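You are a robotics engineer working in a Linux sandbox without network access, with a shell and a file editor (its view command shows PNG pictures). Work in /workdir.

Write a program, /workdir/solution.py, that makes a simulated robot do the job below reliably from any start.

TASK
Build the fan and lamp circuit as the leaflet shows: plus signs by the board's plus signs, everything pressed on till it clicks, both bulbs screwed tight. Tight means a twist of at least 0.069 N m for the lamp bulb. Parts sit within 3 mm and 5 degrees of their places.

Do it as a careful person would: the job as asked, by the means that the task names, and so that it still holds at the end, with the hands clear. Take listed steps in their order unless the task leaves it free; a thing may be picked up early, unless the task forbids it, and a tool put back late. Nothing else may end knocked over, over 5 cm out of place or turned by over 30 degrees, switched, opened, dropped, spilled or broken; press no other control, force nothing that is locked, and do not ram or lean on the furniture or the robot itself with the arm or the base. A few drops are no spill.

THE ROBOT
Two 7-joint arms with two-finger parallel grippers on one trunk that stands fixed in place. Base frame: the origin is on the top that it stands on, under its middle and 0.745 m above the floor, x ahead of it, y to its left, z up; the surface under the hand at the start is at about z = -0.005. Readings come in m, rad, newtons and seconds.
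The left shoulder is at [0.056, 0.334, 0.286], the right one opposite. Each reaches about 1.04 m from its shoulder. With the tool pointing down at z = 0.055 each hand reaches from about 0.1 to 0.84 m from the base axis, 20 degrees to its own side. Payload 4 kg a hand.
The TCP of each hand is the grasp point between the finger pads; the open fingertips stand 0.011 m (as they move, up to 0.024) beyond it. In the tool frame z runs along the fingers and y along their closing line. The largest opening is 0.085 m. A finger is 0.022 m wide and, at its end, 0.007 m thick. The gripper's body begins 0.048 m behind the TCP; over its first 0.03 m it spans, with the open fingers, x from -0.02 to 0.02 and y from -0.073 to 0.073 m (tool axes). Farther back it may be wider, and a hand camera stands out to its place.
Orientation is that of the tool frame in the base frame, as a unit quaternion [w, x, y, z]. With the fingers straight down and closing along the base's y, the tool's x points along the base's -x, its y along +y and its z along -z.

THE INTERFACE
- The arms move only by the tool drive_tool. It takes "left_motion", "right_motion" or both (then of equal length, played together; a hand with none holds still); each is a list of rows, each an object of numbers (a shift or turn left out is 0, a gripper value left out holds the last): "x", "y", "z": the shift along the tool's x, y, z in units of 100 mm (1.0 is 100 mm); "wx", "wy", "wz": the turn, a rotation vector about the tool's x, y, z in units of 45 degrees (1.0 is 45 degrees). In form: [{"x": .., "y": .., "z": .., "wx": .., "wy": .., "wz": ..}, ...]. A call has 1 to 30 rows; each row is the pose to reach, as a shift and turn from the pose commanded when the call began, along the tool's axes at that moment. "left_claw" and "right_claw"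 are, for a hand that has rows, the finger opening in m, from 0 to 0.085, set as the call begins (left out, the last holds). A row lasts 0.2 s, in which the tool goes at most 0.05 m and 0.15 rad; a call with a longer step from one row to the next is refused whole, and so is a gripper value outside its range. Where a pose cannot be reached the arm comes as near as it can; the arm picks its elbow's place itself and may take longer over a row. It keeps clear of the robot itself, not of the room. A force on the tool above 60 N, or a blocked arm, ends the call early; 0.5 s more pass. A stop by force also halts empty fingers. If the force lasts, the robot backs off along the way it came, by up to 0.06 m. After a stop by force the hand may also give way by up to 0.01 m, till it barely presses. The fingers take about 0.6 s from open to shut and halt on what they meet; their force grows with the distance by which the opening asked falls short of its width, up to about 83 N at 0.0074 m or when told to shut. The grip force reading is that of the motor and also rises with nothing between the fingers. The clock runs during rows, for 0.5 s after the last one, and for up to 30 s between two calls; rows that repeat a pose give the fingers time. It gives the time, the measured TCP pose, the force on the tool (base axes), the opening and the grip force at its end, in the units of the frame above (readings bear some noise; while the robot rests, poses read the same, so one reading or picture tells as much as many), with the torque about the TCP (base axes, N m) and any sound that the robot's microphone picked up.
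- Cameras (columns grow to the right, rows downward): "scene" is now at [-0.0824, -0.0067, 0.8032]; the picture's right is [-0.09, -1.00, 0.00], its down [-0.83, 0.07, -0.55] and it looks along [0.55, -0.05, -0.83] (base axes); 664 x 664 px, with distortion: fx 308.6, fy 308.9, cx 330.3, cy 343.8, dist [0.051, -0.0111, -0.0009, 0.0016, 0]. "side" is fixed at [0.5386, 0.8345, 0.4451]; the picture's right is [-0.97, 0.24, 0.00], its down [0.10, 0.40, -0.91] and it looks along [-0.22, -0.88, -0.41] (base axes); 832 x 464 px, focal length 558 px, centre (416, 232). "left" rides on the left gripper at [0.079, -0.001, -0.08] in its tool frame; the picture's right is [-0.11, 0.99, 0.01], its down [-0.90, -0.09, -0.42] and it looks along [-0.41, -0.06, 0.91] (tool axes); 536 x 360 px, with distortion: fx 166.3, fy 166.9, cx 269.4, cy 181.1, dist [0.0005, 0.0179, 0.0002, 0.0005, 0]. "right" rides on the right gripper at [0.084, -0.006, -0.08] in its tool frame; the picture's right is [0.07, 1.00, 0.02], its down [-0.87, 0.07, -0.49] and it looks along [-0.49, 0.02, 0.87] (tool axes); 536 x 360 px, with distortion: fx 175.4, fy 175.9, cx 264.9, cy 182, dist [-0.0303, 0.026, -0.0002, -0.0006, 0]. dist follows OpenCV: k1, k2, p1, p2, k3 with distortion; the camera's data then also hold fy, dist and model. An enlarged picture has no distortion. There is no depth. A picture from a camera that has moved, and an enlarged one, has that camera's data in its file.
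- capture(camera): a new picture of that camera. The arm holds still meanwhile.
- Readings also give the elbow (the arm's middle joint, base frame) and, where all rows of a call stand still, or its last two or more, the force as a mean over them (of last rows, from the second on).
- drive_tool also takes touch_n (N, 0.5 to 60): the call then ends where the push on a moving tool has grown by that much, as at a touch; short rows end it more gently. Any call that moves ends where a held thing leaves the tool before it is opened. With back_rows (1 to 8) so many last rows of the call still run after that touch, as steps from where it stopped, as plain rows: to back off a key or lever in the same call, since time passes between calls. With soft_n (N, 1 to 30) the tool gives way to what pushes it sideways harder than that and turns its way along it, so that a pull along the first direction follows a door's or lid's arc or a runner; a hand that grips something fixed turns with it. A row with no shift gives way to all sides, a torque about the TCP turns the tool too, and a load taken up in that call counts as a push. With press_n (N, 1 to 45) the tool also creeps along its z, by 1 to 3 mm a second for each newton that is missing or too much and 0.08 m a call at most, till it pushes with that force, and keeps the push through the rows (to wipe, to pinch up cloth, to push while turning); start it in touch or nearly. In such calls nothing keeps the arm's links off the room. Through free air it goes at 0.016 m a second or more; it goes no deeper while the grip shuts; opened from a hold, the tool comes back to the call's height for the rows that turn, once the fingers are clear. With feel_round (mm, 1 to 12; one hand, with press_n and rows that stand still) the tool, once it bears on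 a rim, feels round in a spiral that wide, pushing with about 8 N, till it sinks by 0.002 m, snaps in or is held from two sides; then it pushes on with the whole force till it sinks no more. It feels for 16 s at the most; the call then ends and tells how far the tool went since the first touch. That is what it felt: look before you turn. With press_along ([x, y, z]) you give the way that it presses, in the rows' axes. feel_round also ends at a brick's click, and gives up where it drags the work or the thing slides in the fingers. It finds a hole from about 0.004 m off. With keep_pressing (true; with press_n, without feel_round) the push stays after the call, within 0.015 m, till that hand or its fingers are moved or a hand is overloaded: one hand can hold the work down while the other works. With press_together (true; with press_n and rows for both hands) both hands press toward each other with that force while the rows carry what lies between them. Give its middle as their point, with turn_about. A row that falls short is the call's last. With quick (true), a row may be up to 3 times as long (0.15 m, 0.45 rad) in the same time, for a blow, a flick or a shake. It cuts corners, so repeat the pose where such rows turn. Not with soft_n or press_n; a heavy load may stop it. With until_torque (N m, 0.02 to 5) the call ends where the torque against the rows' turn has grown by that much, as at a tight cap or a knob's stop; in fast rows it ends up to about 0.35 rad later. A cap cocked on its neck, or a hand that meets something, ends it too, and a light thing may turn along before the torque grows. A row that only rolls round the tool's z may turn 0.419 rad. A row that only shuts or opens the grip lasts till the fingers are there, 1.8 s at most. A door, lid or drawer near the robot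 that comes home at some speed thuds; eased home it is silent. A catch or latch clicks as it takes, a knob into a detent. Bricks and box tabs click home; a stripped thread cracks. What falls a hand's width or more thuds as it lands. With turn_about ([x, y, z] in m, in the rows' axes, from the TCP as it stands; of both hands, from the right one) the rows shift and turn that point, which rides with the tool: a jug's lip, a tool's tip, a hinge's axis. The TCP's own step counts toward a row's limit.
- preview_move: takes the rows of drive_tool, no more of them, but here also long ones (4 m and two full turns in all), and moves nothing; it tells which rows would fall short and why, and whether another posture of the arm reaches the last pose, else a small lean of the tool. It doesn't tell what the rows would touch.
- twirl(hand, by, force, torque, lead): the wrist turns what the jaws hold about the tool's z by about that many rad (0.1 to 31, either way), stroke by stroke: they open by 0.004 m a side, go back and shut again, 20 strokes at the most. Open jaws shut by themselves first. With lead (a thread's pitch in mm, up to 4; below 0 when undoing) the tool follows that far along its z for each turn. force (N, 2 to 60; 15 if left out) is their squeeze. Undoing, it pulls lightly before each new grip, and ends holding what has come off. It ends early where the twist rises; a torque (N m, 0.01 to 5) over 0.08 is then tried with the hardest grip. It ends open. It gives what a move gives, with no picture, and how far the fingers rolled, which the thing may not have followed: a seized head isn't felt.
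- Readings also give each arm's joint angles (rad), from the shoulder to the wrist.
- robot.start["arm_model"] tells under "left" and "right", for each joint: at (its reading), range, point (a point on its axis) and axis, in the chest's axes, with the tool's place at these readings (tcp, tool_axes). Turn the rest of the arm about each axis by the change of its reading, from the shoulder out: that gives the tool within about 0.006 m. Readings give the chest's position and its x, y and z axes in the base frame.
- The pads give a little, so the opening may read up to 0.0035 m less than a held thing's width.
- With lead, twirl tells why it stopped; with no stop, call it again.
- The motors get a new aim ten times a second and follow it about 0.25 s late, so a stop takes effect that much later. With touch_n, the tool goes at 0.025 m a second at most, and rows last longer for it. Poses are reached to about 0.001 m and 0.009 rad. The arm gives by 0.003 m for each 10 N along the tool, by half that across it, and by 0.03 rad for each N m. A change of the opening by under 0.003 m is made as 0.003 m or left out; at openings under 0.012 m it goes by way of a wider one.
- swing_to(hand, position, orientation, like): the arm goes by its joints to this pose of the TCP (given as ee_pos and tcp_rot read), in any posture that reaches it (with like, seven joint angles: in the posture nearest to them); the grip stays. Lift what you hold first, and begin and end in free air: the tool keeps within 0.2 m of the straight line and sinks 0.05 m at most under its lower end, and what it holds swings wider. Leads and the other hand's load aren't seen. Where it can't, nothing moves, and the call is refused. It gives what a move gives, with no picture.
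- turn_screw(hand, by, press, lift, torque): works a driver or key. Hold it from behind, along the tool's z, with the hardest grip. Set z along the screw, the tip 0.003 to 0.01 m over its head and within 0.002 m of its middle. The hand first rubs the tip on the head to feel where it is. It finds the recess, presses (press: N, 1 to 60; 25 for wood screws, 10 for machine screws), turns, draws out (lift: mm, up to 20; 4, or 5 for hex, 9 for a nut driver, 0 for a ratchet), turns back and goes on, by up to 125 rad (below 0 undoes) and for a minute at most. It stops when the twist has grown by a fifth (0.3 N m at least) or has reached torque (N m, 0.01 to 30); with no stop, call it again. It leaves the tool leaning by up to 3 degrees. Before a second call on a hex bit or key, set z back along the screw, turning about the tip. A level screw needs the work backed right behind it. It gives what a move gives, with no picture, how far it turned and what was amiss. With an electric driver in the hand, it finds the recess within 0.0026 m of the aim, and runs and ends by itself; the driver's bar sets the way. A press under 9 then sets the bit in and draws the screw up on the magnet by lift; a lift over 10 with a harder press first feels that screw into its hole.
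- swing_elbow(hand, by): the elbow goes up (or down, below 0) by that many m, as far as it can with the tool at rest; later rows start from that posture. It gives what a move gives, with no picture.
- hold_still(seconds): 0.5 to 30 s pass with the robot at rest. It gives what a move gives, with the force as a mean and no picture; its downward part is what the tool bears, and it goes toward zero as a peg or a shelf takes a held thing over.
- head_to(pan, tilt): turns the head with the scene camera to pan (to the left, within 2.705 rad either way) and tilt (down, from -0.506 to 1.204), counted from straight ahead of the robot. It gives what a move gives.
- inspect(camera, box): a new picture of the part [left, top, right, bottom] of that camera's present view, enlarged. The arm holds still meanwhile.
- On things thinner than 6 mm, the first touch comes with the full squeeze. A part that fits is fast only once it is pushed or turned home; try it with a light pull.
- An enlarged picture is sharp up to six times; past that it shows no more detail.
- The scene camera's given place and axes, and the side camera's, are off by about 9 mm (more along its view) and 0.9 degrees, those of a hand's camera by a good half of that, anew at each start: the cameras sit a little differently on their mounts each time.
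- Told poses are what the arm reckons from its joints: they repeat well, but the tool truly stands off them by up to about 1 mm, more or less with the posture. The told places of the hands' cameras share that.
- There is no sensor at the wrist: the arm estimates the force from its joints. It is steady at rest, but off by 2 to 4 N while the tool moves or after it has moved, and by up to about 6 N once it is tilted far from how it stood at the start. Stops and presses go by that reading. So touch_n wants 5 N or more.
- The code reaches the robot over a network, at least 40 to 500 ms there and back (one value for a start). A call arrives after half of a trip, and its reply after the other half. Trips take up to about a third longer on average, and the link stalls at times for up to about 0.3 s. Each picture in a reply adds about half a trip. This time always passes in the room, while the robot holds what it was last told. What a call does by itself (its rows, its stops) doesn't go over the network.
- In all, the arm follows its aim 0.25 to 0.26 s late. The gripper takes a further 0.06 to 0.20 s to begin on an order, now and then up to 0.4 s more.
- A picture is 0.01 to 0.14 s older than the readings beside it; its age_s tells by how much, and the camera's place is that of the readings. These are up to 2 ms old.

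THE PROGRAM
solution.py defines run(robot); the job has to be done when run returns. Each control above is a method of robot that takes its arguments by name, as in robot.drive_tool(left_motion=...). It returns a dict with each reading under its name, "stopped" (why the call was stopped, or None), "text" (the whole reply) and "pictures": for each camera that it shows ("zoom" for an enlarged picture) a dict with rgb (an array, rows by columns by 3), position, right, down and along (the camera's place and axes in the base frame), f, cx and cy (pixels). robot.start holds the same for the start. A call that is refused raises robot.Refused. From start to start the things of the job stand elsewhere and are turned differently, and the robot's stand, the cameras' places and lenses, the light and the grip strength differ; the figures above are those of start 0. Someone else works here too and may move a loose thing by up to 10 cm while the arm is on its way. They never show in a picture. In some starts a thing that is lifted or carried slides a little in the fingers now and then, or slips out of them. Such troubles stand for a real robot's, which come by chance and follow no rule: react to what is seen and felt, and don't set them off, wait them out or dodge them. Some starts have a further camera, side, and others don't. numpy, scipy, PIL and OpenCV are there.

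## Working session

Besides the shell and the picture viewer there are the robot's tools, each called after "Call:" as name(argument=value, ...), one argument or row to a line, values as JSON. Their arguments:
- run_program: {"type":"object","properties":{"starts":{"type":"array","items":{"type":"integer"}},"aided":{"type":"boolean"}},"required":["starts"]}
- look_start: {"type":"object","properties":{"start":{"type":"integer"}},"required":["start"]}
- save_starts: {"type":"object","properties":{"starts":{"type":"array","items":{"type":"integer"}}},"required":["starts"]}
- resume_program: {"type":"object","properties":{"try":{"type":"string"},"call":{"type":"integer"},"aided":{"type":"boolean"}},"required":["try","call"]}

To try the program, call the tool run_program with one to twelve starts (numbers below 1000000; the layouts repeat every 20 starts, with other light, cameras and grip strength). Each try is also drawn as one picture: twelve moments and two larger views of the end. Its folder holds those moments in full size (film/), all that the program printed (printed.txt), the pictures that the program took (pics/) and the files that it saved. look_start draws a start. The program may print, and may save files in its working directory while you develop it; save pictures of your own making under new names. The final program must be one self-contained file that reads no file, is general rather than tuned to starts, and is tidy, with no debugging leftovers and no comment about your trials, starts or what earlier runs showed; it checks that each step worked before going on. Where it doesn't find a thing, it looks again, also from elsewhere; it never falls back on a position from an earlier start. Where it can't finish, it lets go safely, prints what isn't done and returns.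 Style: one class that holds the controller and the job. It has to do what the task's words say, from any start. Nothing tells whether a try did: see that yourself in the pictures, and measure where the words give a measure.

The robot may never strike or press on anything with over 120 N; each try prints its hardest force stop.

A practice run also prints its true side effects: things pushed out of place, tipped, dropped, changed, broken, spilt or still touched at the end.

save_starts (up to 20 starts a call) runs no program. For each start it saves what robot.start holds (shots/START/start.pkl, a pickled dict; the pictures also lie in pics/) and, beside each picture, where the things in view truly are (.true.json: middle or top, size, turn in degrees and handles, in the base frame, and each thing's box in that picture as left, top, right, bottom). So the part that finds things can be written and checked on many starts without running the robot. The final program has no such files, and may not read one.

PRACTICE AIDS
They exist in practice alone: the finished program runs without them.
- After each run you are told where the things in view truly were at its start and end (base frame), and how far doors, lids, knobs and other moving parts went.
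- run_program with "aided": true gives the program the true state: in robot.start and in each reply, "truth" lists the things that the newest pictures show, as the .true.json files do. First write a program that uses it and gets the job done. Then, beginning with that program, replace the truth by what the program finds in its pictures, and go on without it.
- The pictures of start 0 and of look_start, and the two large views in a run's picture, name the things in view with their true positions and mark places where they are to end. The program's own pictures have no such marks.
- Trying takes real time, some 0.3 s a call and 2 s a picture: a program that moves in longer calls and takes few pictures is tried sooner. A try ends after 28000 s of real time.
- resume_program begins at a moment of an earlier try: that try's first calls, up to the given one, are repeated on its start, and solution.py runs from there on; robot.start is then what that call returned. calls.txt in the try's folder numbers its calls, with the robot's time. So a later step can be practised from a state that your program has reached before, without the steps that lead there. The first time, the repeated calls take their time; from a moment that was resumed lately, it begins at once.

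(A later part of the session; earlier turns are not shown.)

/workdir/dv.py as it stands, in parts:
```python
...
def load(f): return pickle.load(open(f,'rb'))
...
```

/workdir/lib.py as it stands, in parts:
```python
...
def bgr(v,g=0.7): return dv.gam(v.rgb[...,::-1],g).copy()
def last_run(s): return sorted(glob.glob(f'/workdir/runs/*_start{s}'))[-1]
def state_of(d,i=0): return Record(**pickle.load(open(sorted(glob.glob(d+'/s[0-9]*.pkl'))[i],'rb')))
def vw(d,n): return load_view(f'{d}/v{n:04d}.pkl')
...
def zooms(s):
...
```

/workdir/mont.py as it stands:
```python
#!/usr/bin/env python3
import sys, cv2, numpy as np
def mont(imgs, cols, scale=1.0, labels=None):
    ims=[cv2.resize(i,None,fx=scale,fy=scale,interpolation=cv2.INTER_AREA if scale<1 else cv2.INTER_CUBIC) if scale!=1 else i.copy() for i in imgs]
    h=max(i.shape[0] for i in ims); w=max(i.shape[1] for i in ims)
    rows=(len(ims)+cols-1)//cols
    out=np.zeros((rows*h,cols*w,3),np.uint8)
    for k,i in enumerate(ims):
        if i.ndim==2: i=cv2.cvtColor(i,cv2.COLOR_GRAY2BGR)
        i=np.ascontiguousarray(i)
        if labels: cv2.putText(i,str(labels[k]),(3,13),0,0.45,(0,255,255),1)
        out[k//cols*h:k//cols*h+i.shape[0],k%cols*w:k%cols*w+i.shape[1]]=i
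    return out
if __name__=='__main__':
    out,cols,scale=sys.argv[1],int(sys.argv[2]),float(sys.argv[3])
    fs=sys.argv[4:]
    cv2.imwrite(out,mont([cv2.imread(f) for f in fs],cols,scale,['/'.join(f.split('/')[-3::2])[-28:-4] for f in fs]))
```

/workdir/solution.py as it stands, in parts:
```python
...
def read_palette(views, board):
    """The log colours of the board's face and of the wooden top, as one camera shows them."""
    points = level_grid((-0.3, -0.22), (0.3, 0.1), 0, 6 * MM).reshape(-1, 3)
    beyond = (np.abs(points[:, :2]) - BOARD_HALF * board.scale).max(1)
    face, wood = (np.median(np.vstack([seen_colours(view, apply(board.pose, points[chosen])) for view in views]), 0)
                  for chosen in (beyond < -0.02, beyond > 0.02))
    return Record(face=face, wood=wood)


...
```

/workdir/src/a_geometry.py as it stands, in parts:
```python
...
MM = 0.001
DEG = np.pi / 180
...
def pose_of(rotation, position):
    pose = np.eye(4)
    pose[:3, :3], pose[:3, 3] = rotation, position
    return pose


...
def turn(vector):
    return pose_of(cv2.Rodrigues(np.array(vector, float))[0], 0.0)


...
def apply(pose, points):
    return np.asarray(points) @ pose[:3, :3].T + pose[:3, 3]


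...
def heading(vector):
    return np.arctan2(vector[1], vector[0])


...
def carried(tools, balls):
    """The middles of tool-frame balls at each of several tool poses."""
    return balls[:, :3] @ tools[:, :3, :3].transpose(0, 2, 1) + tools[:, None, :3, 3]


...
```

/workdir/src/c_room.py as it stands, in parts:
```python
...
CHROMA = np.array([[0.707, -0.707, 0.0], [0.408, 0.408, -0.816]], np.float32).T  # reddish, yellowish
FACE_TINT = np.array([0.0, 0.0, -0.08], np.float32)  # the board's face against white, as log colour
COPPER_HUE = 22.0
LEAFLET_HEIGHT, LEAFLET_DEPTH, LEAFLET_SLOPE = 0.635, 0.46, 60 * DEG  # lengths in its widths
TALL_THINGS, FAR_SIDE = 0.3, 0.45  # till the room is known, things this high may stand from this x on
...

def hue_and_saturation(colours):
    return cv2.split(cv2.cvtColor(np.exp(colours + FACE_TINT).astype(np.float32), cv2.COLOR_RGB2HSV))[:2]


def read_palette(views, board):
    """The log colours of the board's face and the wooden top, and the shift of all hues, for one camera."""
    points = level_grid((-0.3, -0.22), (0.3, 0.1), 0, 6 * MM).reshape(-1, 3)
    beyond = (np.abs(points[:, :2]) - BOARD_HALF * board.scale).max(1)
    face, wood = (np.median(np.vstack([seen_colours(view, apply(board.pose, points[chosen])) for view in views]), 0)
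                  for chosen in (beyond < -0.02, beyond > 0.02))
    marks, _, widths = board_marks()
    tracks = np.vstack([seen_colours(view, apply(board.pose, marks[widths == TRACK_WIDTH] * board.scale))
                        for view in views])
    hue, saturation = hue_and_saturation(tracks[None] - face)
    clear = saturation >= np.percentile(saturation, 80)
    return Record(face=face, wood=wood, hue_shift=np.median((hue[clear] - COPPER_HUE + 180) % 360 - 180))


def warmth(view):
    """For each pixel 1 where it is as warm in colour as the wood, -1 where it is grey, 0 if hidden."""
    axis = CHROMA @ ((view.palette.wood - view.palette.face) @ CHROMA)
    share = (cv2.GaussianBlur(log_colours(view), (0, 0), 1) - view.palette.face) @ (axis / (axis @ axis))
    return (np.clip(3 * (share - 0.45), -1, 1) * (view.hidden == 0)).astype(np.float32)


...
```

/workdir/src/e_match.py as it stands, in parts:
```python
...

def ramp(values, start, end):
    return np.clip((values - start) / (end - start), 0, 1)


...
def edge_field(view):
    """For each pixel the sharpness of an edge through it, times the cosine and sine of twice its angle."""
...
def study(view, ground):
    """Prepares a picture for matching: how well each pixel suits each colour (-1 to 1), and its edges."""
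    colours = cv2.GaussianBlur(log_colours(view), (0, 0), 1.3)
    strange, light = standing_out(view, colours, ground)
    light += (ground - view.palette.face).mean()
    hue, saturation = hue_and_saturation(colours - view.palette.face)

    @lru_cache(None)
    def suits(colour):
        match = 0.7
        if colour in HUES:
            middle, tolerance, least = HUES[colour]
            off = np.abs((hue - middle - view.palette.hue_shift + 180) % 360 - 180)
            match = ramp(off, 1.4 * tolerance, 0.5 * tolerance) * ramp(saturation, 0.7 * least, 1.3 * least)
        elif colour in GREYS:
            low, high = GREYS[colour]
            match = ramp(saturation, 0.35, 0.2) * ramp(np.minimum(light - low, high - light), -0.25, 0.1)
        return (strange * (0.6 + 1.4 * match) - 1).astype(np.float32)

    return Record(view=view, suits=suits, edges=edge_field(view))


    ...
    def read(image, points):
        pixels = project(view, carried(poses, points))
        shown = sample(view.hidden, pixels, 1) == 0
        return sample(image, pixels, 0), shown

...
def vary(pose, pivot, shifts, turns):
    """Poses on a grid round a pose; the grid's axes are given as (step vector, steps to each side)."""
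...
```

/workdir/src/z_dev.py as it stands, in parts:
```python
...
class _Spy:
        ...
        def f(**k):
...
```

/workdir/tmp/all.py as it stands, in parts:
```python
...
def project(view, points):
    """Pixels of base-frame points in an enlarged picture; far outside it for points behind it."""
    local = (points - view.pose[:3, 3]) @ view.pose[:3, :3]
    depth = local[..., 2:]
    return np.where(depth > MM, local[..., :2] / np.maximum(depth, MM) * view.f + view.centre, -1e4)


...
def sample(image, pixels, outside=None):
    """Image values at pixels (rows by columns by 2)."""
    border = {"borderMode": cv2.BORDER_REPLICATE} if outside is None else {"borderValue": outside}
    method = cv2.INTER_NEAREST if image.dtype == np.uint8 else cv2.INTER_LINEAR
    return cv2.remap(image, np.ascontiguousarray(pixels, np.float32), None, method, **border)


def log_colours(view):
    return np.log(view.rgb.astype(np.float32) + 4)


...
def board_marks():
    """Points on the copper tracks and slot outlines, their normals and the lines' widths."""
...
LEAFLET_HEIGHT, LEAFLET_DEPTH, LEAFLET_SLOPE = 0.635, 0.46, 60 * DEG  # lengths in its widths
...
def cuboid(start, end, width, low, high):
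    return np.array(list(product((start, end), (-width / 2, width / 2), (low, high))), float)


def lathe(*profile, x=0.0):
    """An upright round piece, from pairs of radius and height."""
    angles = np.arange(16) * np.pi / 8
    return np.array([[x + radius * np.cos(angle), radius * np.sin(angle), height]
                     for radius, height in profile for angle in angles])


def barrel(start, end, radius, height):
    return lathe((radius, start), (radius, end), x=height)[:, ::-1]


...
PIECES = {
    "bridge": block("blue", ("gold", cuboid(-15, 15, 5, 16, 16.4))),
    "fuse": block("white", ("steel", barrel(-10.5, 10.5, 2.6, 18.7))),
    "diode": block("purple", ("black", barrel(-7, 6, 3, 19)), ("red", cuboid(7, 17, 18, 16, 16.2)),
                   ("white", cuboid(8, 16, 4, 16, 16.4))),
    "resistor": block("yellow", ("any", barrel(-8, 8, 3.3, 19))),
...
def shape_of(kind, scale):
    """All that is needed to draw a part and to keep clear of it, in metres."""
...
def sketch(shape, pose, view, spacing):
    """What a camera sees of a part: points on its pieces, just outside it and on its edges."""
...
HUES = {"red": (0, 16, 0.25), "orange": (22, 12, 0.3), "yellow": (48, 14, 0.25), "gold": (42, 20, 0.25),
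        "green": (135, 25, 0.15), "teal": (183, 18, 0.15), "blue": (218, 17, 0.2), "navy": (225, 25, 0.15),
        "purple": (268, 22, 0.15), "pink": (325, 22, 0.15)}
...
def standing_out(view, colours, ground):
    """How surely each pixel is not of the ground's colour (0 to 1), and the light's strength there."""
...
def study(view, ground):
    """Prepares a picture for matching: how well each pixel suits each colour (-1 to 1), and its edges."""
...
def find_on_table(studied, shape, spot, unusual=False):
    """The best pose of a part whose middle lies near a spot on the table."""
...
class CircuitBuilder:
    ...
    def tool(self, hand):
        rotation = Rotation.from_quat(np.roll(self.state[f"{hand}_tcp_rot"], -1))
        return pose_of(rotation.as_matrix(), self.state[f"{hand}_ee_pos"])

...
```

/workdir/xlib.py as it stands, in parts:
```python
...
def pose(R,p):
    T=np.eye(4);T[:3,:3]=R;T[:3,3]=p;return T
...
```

View /workdir/tmp/a.png

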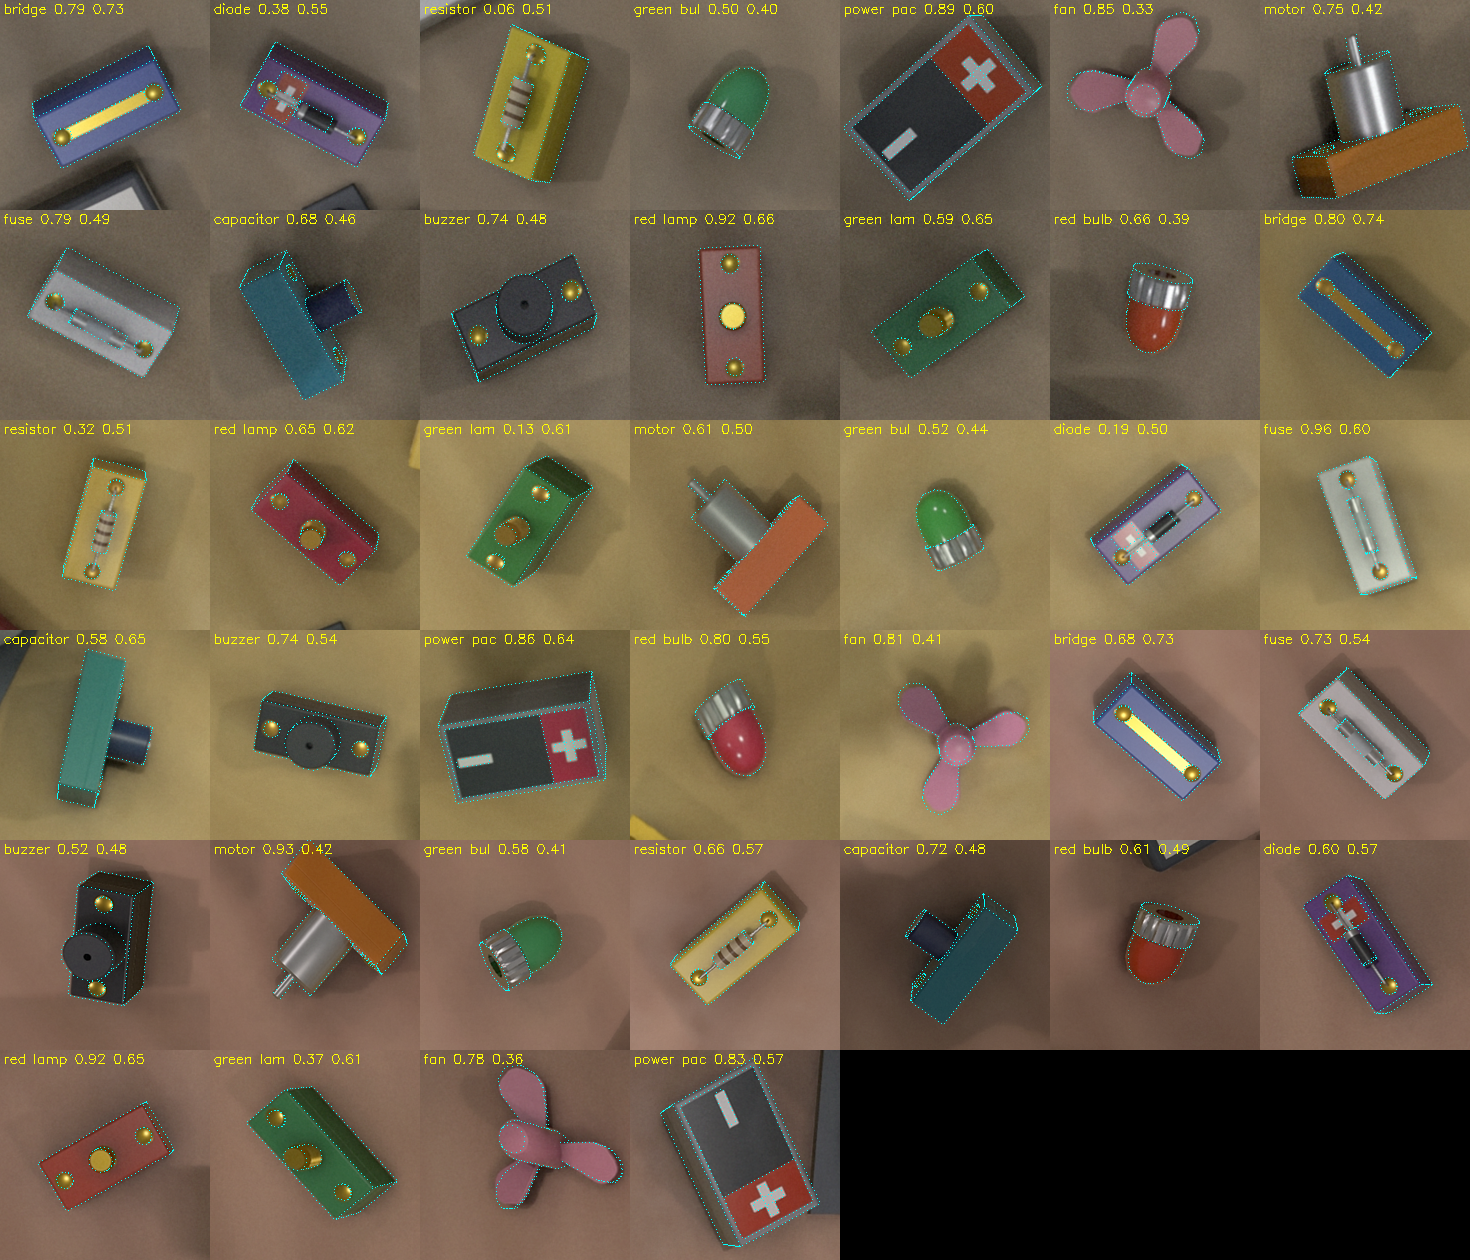

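```bash
cd /workdir && cat > t6.py <<'EOF'
from lib import *
import lib,collections,sys
D=collections.defaultdict(list)
for s in range(101,113):
    for c,v,k,t in zooms(s):
        p=np.array(t['centre']);u=project(v,p).astype(int);x0,y0=np.maximum(u-130,0)
        m=find_on_table(study(v,v.palette.wood),shape_of(k,c.board.scale),np.r_[p[:2],c.room.table])
        v.rgb=v.rgb[y0:y0+260,x0:x0+260].copy();v.hidden=v.hidden[y0:y0+260,x0:x0+260].copy();v.centre=v.centre-[x0,y0];v.truth=None
        D[k].append(Record(s=s,v=v,pose=m.pose,scale=c.board.scale,t=t,q=(m.colour,m.outline),table=c.room.table))
pickle.dump(dict(D),open('tmp/fits.pkl','wb'))
for k,R in D.items():
    e=[]
    for r in R:
        sh=shape_of(k,r.scale);e.append((apply(r.pose,(sh.corners.min(0)+sh.corners.max(0))/2)-r.t['centre'])[:2]/MM)
    print(k,len(R),'err',np.sort(norm(e,axis=1))[[len(e)//2,-2,-1]].round(1),'min outline %.2f'%min(r.q[1] for r in R))
EOF
time python3 t6.py
cat > t7.py <<'EOF'
from lib import *
import collections
D=pickle.load(open('tmp/fits.pkl','rb'));H=collections.defaultdict(list)
for k,R in D.items():
    for r in R:
        sh=shape_of(k,r.scale);v=r.v;d=sketch(sh,r.pose,v,1*MM);col=cv2.GaussianBlur(log_colours(v),(0,0),1.3)
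        _,light=standing_out(v,col,v.palette.wood);light+=(v.palette.wood-v.palette.face).mean()
        px=project(v,apply(r.pose,d.surface))[None];cc=sample(col,px)[0]-v.palette.face;ll=sample(light,px)[0]
        for i,cn in enumerate(sh.colours[:3]):
            if (d.pieces==i).sum()>30:
                m=np.median(cc[d.pieces==i],0);h,sa=hue_and_saturation(m[None,None])
                H[cn,k].append((r.s,v.palette.hue_shift,float(h[0,0]),float(sa[0,0]),np.median(ll[d.pieces==i]),*(m-m.mean())))
for (cn,k),a in sorted(H.items()):
    a=np.array(a)
    if cn in HUES:
        h=(a[:,2]-HUES[cn][0]+180)%360-180+HUES[cn][0];f=np.polyfit(a[:,1],h,1);res=h-np.polyval(f,a[:,1])
        print(f'{cn:7}{k:11} hue {h.min():.0f}..{h.max():.0f} fit {f[0]:.2f}x+{f[1]:.0f} res {res.min():.0f}..{res.max():.0f} sat',np.percentile(a[:,3],[0,15,50,100]).round(2),'light',np.percentile(a[:,4],[0,50,100]).round(1))
    else: print(f'{cn:7}{k:11} sat',np.percentile(a[:,3],[0,50,100]).round(2),'light',np.percentile(a[:,4],[0,10,50,90,100]).round(2),np.median(a[:,5:],0).round(3))
print(sorted({(int(x[0]),round(float(x[1]))) for a in H.values() for x in a}))
EOF
python3 t7.py
```

```text
bridge 65 err [ 0.7 23.9 23.9] min outline 0.00
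diode 21 err [0.8 2.4 2.8] min outline 0.47
resistor 42 err [0.7 1.3 1.6] min outline 0.42
green bulb 20 err [0.9 1.2 3. ] min outline 0.39
power pack 20 err [0.8 1.5 2.5] min outline 0.54
fan 19 err [10.5 11.5 11.6] min outline 0.32
motor 19 err [ 0.9 16.3 37.9] min outline 0.15
fuse 20 err [0.9 1.8 1.9] min outline 0.46
capacitor 18 err [0.5 0.9 1.6] min outline 0.46
buzzer 20 err [0.9 1.9 1.9] min outline 0.41
red lamp 21 err [0.8 2.1 2.6] min outline 0.47
green lamp 22 err [ 0.7  2.3 23.1] min outline 0.00
red bulb 18 err [0.9 1.4 1.9] min outline 0.39
any    resistor    sat [0.29 0.38 0.48] light [-0.65 -0.56 -0.43 -0.32 -0.25] [ 0.167  0.058 -0.225]
black  buzzer      sat [0.01 0.07 0.23] light [-1.57 -1.39 -1.13 -0.95 -0.67] [-0.056 -0.015  0.075]
black  diode       sat [0.03 0.08 0.17] light [-1.35 -1.29 -1.12 -1.05 -1.01] [-0.043 -0.061  0.101]
black  power pack  sat [0.05 0.1  0.14] light [-1.27 -1.22 -1.04 -0.75  0.43] [-0.083 -0.014  0.096]
blue   bridge      hue 55..230 fit 1.21x+206 res -161..11 sat [0.03 0.5  0.61 0.73] light [-0.9 -0.7  0.3]
gold   bridge      hue 38..211 fit 0.03x+51 res -13..159 sat [0.01 0.64 0.72 0.83] light [-1.2 -0.7  0.3]
gold   buzzer      hue 39..49 fit 0.61x+40 res -3..2 sat [0.6  0.68 0.72 0.83] light [-1.  -0.8 -0.5]
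gold   fuse        hue 46..54 fit 0.33x+46 res -3..3 sat [0.47 0.55 0.62 0.7 ] light [-0.7 -0.6 -0.4]
gold   green lamp  hue 40..58 fit 0.94x+38 res -8..7 sat [0.04 0.65 0.72 0.84] light [-1.1 -0.8  0. ]
gold   red lamp    hue 32..52 fit 0.98x+32 res -5..6 sat [0.55 0.7  0.78 0.86] light [-1.3 -0.8  0.4]
gold   resistor    hue 43..55 fit 0.53x+43 res -4..3 sat [0.6  0.69 0.73 0.83] light [-1.  -0.8 -0.4]
green  green bulb  hue 117..137 fit 1.54x+113 res -9..6 sat [0.5  0.53 0.55 0.63] light [-1.  -0.9 -0.7]
green  green lamp  hue 44..134 fit 2.78x+93 res -72..15 sat [0.04 0.32 0.41 0.55] light [-1.1 -0.9 -0.5]
navy   capacitor   hue 217..232 fit 1.24x+214 res -5..3 sat [0.32 0.34 0.41 0.49] light [-1.4 -1.2 -1. ]
orange motor       hue 17..36 fit 1.18x+14 res -8..7 sat [0.62 0.68 0.77 0.87] light [-1.6 -0.7 -0.4]
pink   fan         hue 330..357 fit 1.39x+331 res -11..8 sat [0.22 0.34 0.36 0.44] light [-0.7 -0.3 -0. ]
purple diode       hue 258..293 fit 1.05x+261 res -11..20 sat [0.21 0.31 0.39 0.51] light [-1.  -0.7 -0.3]
red    diode       hue -12..10 fit 1.27x+-11 res -9..5 sat [0.18 0.47 0.67 0.79] light [-1.1 -0.9  0.1]
red    power pack  hue -10..12 fit 1.38x+-11 res -8..6 sat [0.35 0.59 0.71 0.87] light [-1.1 -0.8  0. ]
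red    red bulb    hue -6..14 fit 1.55x+-7 res -9..2 sat [0.65 0.72 0.78 0.86] light [-1.3 -1.  -0.6]
red    red lamp    hue -7..14 fit 1.91x+-12 res -8..7 sat [0.4  0.6  0.72 0.85] light [-1.2 -1.  -0.3]
steel  fuse        sat [0.03 0.05 0.09] light [-0.38 -0.35 -0.24 -0.14 -0.1 ] [-0.06  -0.007  0.068]
steel  green bulb  sat [0.03 0.1  0.26] light [-0.77 -0.67 -0.5  -0.38 -0.35] [ 0.003  0.001 -0.011]
steel  motor       sat [0.02 0.08 0.71] light [-1.77 -0.62 -0.44 -0.21 -0.15] [ 0.003 -0.009  0.006]
steel  power pack  sat [0.02 0.1  0.17] light [-0.94 -0.91 -0.63 -0.41 -0.2 ] [ 0.024 -0.016 -0.005]
steel  red bulb    sat [0.03 0.12 0.27] light [-0.69 -0.62 -0.47 -0.28 -0.22] [ 0.027 -0.011 -0.017]
teal   capacitor   hue 173..195 fit 1.78x+169 res -6..4 sat [0.3  0.51 0.58 0.71] light [-0.9 -0.7 -0.3]
white  fuse        sat [0.01 0.03 0.04] light [-0.22 -0.14 -0.    0.08  0.18] [-0.034 -0.014  0.05 ]
yellow resistor    hue 43..54 fit 0.57x+44 res -4..3 sat [0.38 0.61 0.75 0.87] light [-0.8 -0.5 -0.2]
[(101, 14), (101, 19), (102, 7), (102, 9), (103, 3), (103, 5), (104, 12), (104, 13), (105, 10), (105, 12), (106, 2), (106, 8), (107, 10), (107, 11), (108, 13), (108, 15), (109, 9), (109, 12), (110, 11), (110, 12), (111, 8), (111, 9), (112, 9)]
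real	1m2.009s
user	1m2.500s
sys	0m2.164s
```

```bash
cd /workdir && cat > t8.py <<'EOF'
from lib import *
A=[];B=[];ref=None
for s in range(101,113):
    d=last_run(s);c=state_of(d,-1);L=c.room.leaflet;up=np.array([0,np.cos(LEAFLET_SLOPE),np.sin(LEAFLET_SLOPE)])
    u=np.linspace(-.5,.5,480);w=np.linspace(.66,0,317);P=apply(L.pose,L.width*(u[None,:,None]*X+w[:,None,None]*up))
    out=np.zeros((317,480,3),np.uint8)
    for i in [i for i in c.index if i[0]=='wide'][-5:]+[i for i in c.index if i[0]=='leaflet']:
        v=vw(d,i[1]);v.pose=v.tool@c.mounts[v.hand];px=project(v,P).astype(np.float32);ok=sample(v.hidden,px,1)==0
        out[ok]=cv2.remap(cv2.GaussianBlur(bgr(v),(0,0),.6),px,None,cv2.INTER_LINEAR)[ok]
    A.append(out)
cv2.imwrite('tmp/a.png',mont(A,3))
EOF
python3 t8.py
```

```text
(no output)
```

View /workdir/tmp/a.png

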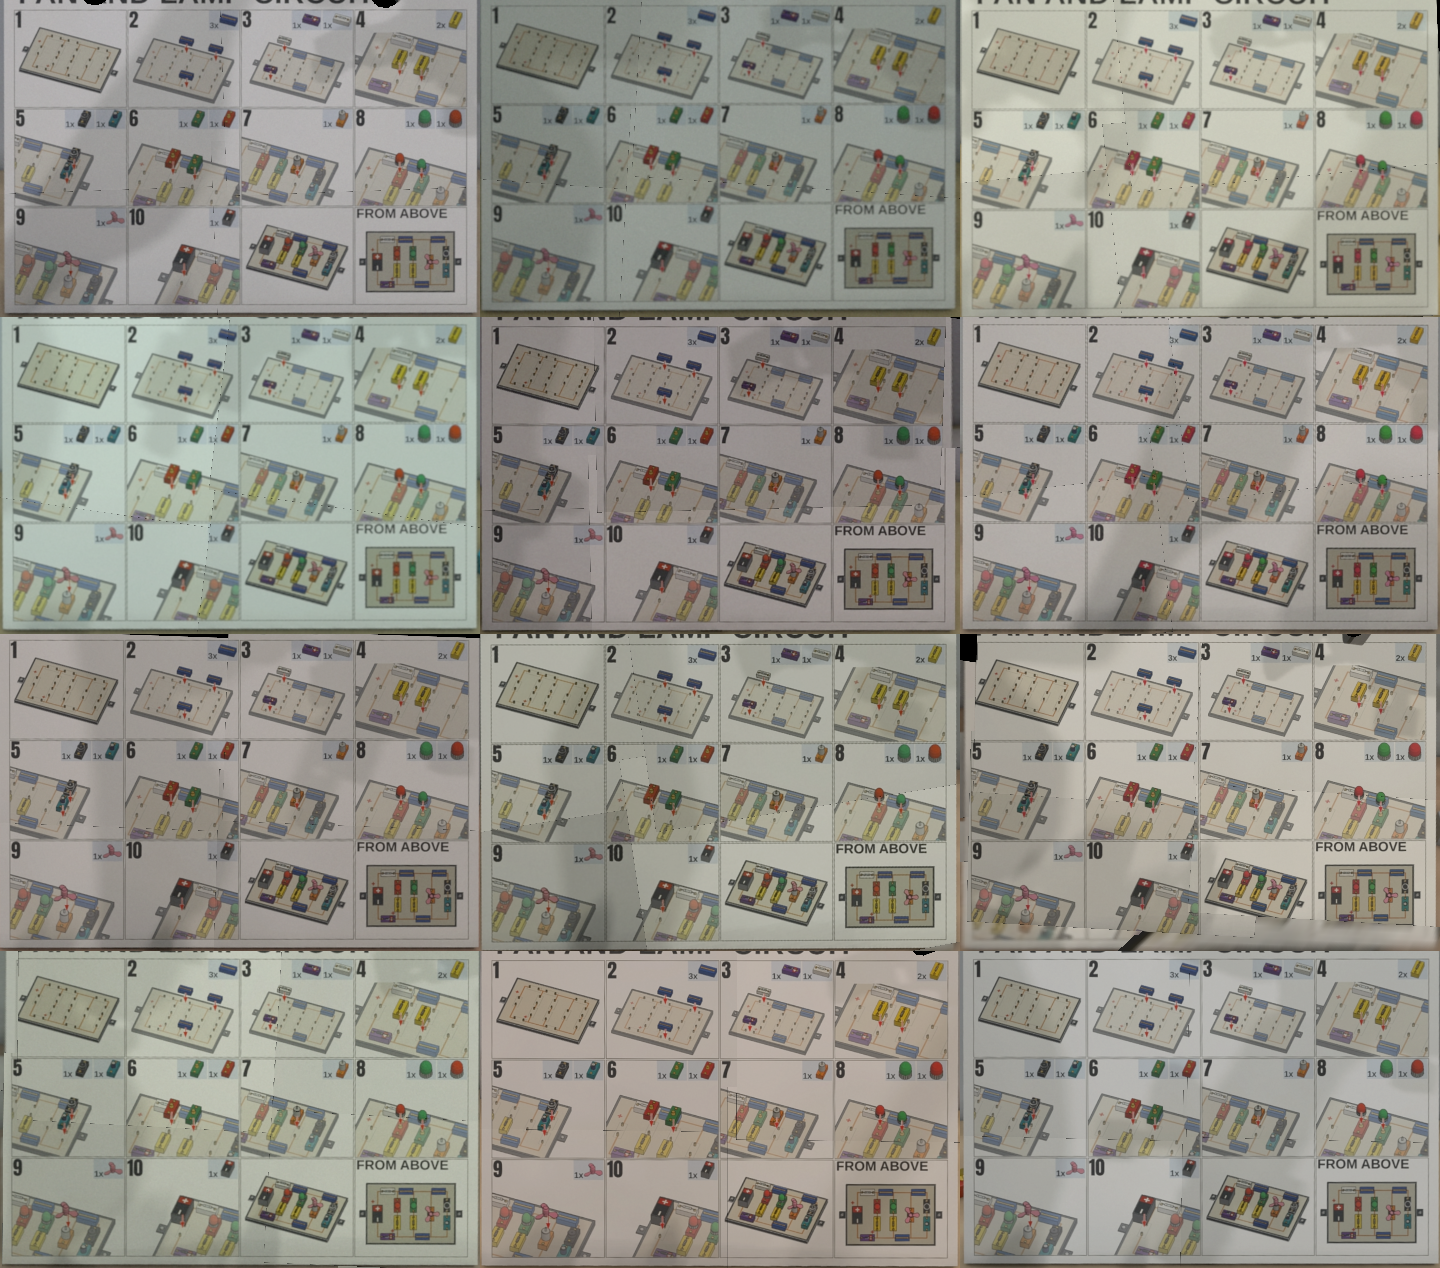

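```bash
cd /workdir && python3 - <<'EOF'
s=open('src/c_room.py').read()
a=s.index("    marks, _, widths = board_marks()");b=s.index("\n\ndef warmth")
s=s[:a]+"    return Record(face=face, wood=wood)\n"+s[b:]
s=s.replace('''the board's face and the wooden top, and the shift of all hues, for one camera.''','''the board's face and of the wooden top, as one camera shows them.''')
a=s.index("def hue_and_saturation");b=s.index("def read_palette");s=s[:a]+s[b:]
s=s.replace("FACE_TINT = np.array([0.0, 0.0, -0.08], np.float32)  # the board's face against white, as log colour\nCOPPER_HUE = 22.0\n","")
open('src/c_room.py','w').write(s)
s=open('src/e_match.py').read()
a=s.index("HUES = ");b=s.index("def ramp")
s=s[:a]+'''HUES = {"red": (2, 13, 0.3), "orange": (26, 10, 0.35), "yellow": (50, 8, 0.25), "gold": (46, 14, 0.3),
        "green": (126, 18, 0.15), "teal": (184, 13, 0.15), "blue": (218, 13, 0.2), "navy": (226, 15, 0.15),
        "purple": (272, 18, 0.15), "pink": (340, 17, 0.17)}
# The range of log brightness, against the board's face in the same light.
GREYS = {"white": (-0.55, 2), "steel": (-1.5, 2), "black": (-5, -0.6)}
FACE_TINT = np.array([0.0, 0.0, -0.08], np.float32)  # the board's face against white, as log colour


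'''+s[b:]
s=s.replace("hue, saturation = hue_and_saturation(colours - view.palette.face)","hue, saturation, _ = cv2.split(cv2.cvtColor(np.exp(colours - view.palette.face + FACE_TINT), cv2.COLOR_RGB2HSV))")
s=s.replace(" - view.palette.hue_shift","").replace("ramp(off, 1.4 * tolerance, 0.5 * tolerance)","ramp(off, tolerance + 12, tolerance - 3)")
open('src/e_match.py','w').write(s)
EOF
cat > t9.py <<'EOF'
from lib import *
D=pickle.load(open('tmp/fits.pkl','rb'))
def blk(p,*x): return [("any",cuboid(-p['L']/2,p['L']/2,p['W'],0,p['H'])),*x]+[("gold",lathe((p['rr'],p['H']),(p['rr'],p['H']+.5),x=s*p['rx'])) for s in(-1,1)]
B=dict(L=48,W=22,H=16,rr=3.3,rx=18)
def fanp(p):
    o=((p['x0'],p['h0']),(p['x1'],p['h1']),(p['x2'],p['h2']),(p['x3'],p['h3']))
    c=[[x,y,p['z']+r+p['pitch']/10*y] for x,h in o for y in(-h,h) for r in(0,1)]
    return [("pink",lathe((p['r'],0),(p['r'],p['a']),(p['r2'],p['b'])))]+[("pink",apply(turn(k*120*DEG*Z),c)) for k in range(3)]
M={'bridge':(dict(B,sw=5),lambda p:blk(p,("gold",cuboid(-15,15,p['sw'],p['H'],p['H']+.4)))),
'red lamp':(dict(B,r=4.5,h=25),lambda p:blk(p,("gold",lathe((p['r'],p['H']),(p['r'],p['h']))))),
'fuse':(dict(l=10.5,r=2.6,z=18.7),lambda p:blk(B,("any",barrel(-p['l'],p['l'],p['r'],p['z'])))),
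'resistor':(dict(l=8,r=3.3,z=19),lambda p:blk(B,("any",barrel(-p['l'],p['l'],p['r'],p['z'])))),
'diode':(dict(a=-7,b=6,r=3,z=19,c=7,d=17,w=18,e=10.5,f=13.5,u=12),lambda p:blk(B,("any",barrel(p['a'],p['b'],p['r'],p['z'])),("red",cuboid(p['c'],p['d'],p['w'],16,16.2)),("red",cuboid(p['e'],p['f'],p['u'],16,16.4)))),
'buzzer':(dict(r=10,h=26),lambda p:blk(B,("gold",lathe((p['r'],16),(p['r'],p['h']))))),
'capacitor':(dict(r=6.7,h=32),lambda p:blk(B,("gold",lathe((p['r'],16),(p['r'],p['h']))))),
'motor':(dict(r=10,h=42,s=1.7,t=52),lambda p:blk(B,("gold",lathe((p['r'],16),(p['r'],p['h']))),("gold",lathe((p['s'],p['h']),(p['s'],p['t']))))),
'red bulb':(dict(R=11,h=10,r0=9.8,r1=9.8,r2=9,r3=6.8,t=29.6),lambda p:[("red",lathe((p['r0'],p['h']),(p['r1'],17),(p['r2'],22),(p['r3'],26.7),(3,p['t']))),("steel",lathe((p['R'],0),(p['R'],p['h'])))]),
'fan':(dict(x0=6,h0=3.2,x1=21,h1=7,x2=27,h2=6.4,x3=31,h3=2.5,z=5,pitch=3.5,r=7.3,a=21,r2=5,b=25),fanp),
'power pack':(dict(L=30,W=34,H=30,a=28,b=10,w=30,pc=19,pl=6,pw=3.4,m0=-26,m1=-13),lambda p:[("any",cuboid(-p['L'],p['L'],p['W'],0,p['H']))]+[("any",cuboid(a,b,w,p['H'],p['H']+t)) for a,b,w,t in((-p['a'],p['b'],p['w'],.2),(p['b'],p['a'],p['w'],.2),(p['pc']-p['pl'],p['pc']+p['pl'],p['pw'],.4),(p['pc']-p['pw']/2,p['pc']+p['pw']/2,2*p['pl'],.4),(p['m0'],p['m1'],p['pw'],.4))])}
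def sc(r,sh,poses):
    v=r.v;c=poses[len(poses)//2];e=sketch(sh,c,v,20*MM).edges
    a,b=(project(v,apply(c,e[:,0]+l*e[:,1])) for l in(0,MM));an=2*heading((b-a).T)
    val=sample(r.E,project(v,carried(poses,e[:,0])),0);return -(val[...,0]*np.cos(an)+val[...,1]*np.sin(an)).mean(1)
import sys
for k in list(M)[int(sys.argv[1])::2]:
    p,f=M[k];R=[r for r in D[k]+(D[k.replace('red','green')] if 'red' in k else []) if r.q[1]>0.3][:24]
    for r in R:
        r.E=cv2.GaussianBlur(edge_field(r.v),(0,0),.6);eye=r.v.pose[:3,3];r.pose=pose_of(r.pose[:3,:3],eye+(r.pose[:3,3]-eye)*MM/r.scale)
    def shp(p): PIECES['t']=f(p);shape_of.cache_clear();return shape_of('t',MM)
    def tot(p): sh=shp(p);return np.mean([sc(r,sh,r.pose[None])[0] for r in R])
    q0=tot(p)
    for st in (1,.5,.5,.25,.25,.12):
        for n in p:
            p=max([dict(p,**{n:p[n]+d*st}) for d in(0,-1,1)],key=tot)
        sh=shp(p)
        for r in R:
            P=vary(r.pose,apply(r.pose,sh.middle),[(.15*MM*X,2),(.15*MM*Y,2)],[(.3*MM/sh.radius*Z,2)]);r.pose=P[sc(r,sh,P).argmax()]
    print(k,'%.2f->%.2f'%(q0,tot(p)),' '.join(f'{a}={b:.1f}' for a,b in p.items()),flush=True)
EOF
export OMP_NUM_THREADS=1 OPENBLAS_NUM_THREADS=1; python3 t9.py 0 & python3 t9.py 1; wait
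```

```text
bridge 0.64->0.69 L=47.6 W=21.8 H=15.6 rr=3.5 rx=18.0 sw=4.8
red lamp 0.53->0.60 L=47.5 W=21.6 H=15.5 rr=3.4 rx=18.5 r=4.9 h=24.4
fuse 0.47->0.53 l=9.4 r=1.4 z=19.1
resistor 0.46->0.46 l=8.2 r=3.3 z=19.0
buzzer 0.44->0.45 r=9.1 h=26.8
motor 0.40->0.45 r=10.1 h=40.2 s=1.2 t=50.1
diode 0.45->0.54 a=-9.0 b=6.1 r=3.0 z=18.8 c=6.0 d=15.8 w=17.8 e=9.5 f=12.4 u=10.5
capacitor 0.52->0.53 r=6.6 h=31.8
red bulb 0.41->0.51 R=9.5 h=10.0 r0=9.4 r1=9.9 r2=9.1 r3=6.5 t=28.9
fan 0.32->0.58 x0=5.9 h0=3.0 x1=19.5 h1=7.4 x2=25.1 h2=7.3 x3=29.5 h3=1.8 z=5.2 pitch=2.8 r=7.5 a=21.0 r2=4.2 b=25.8
power pack 0.53->0.63 L=29.8 W=33.8 H=30.0 a=27.4 b=9.8 w=29.8 pc=18.8 pl=6.8 pw=4.0 m0=-25.5 m1=-12.0
```

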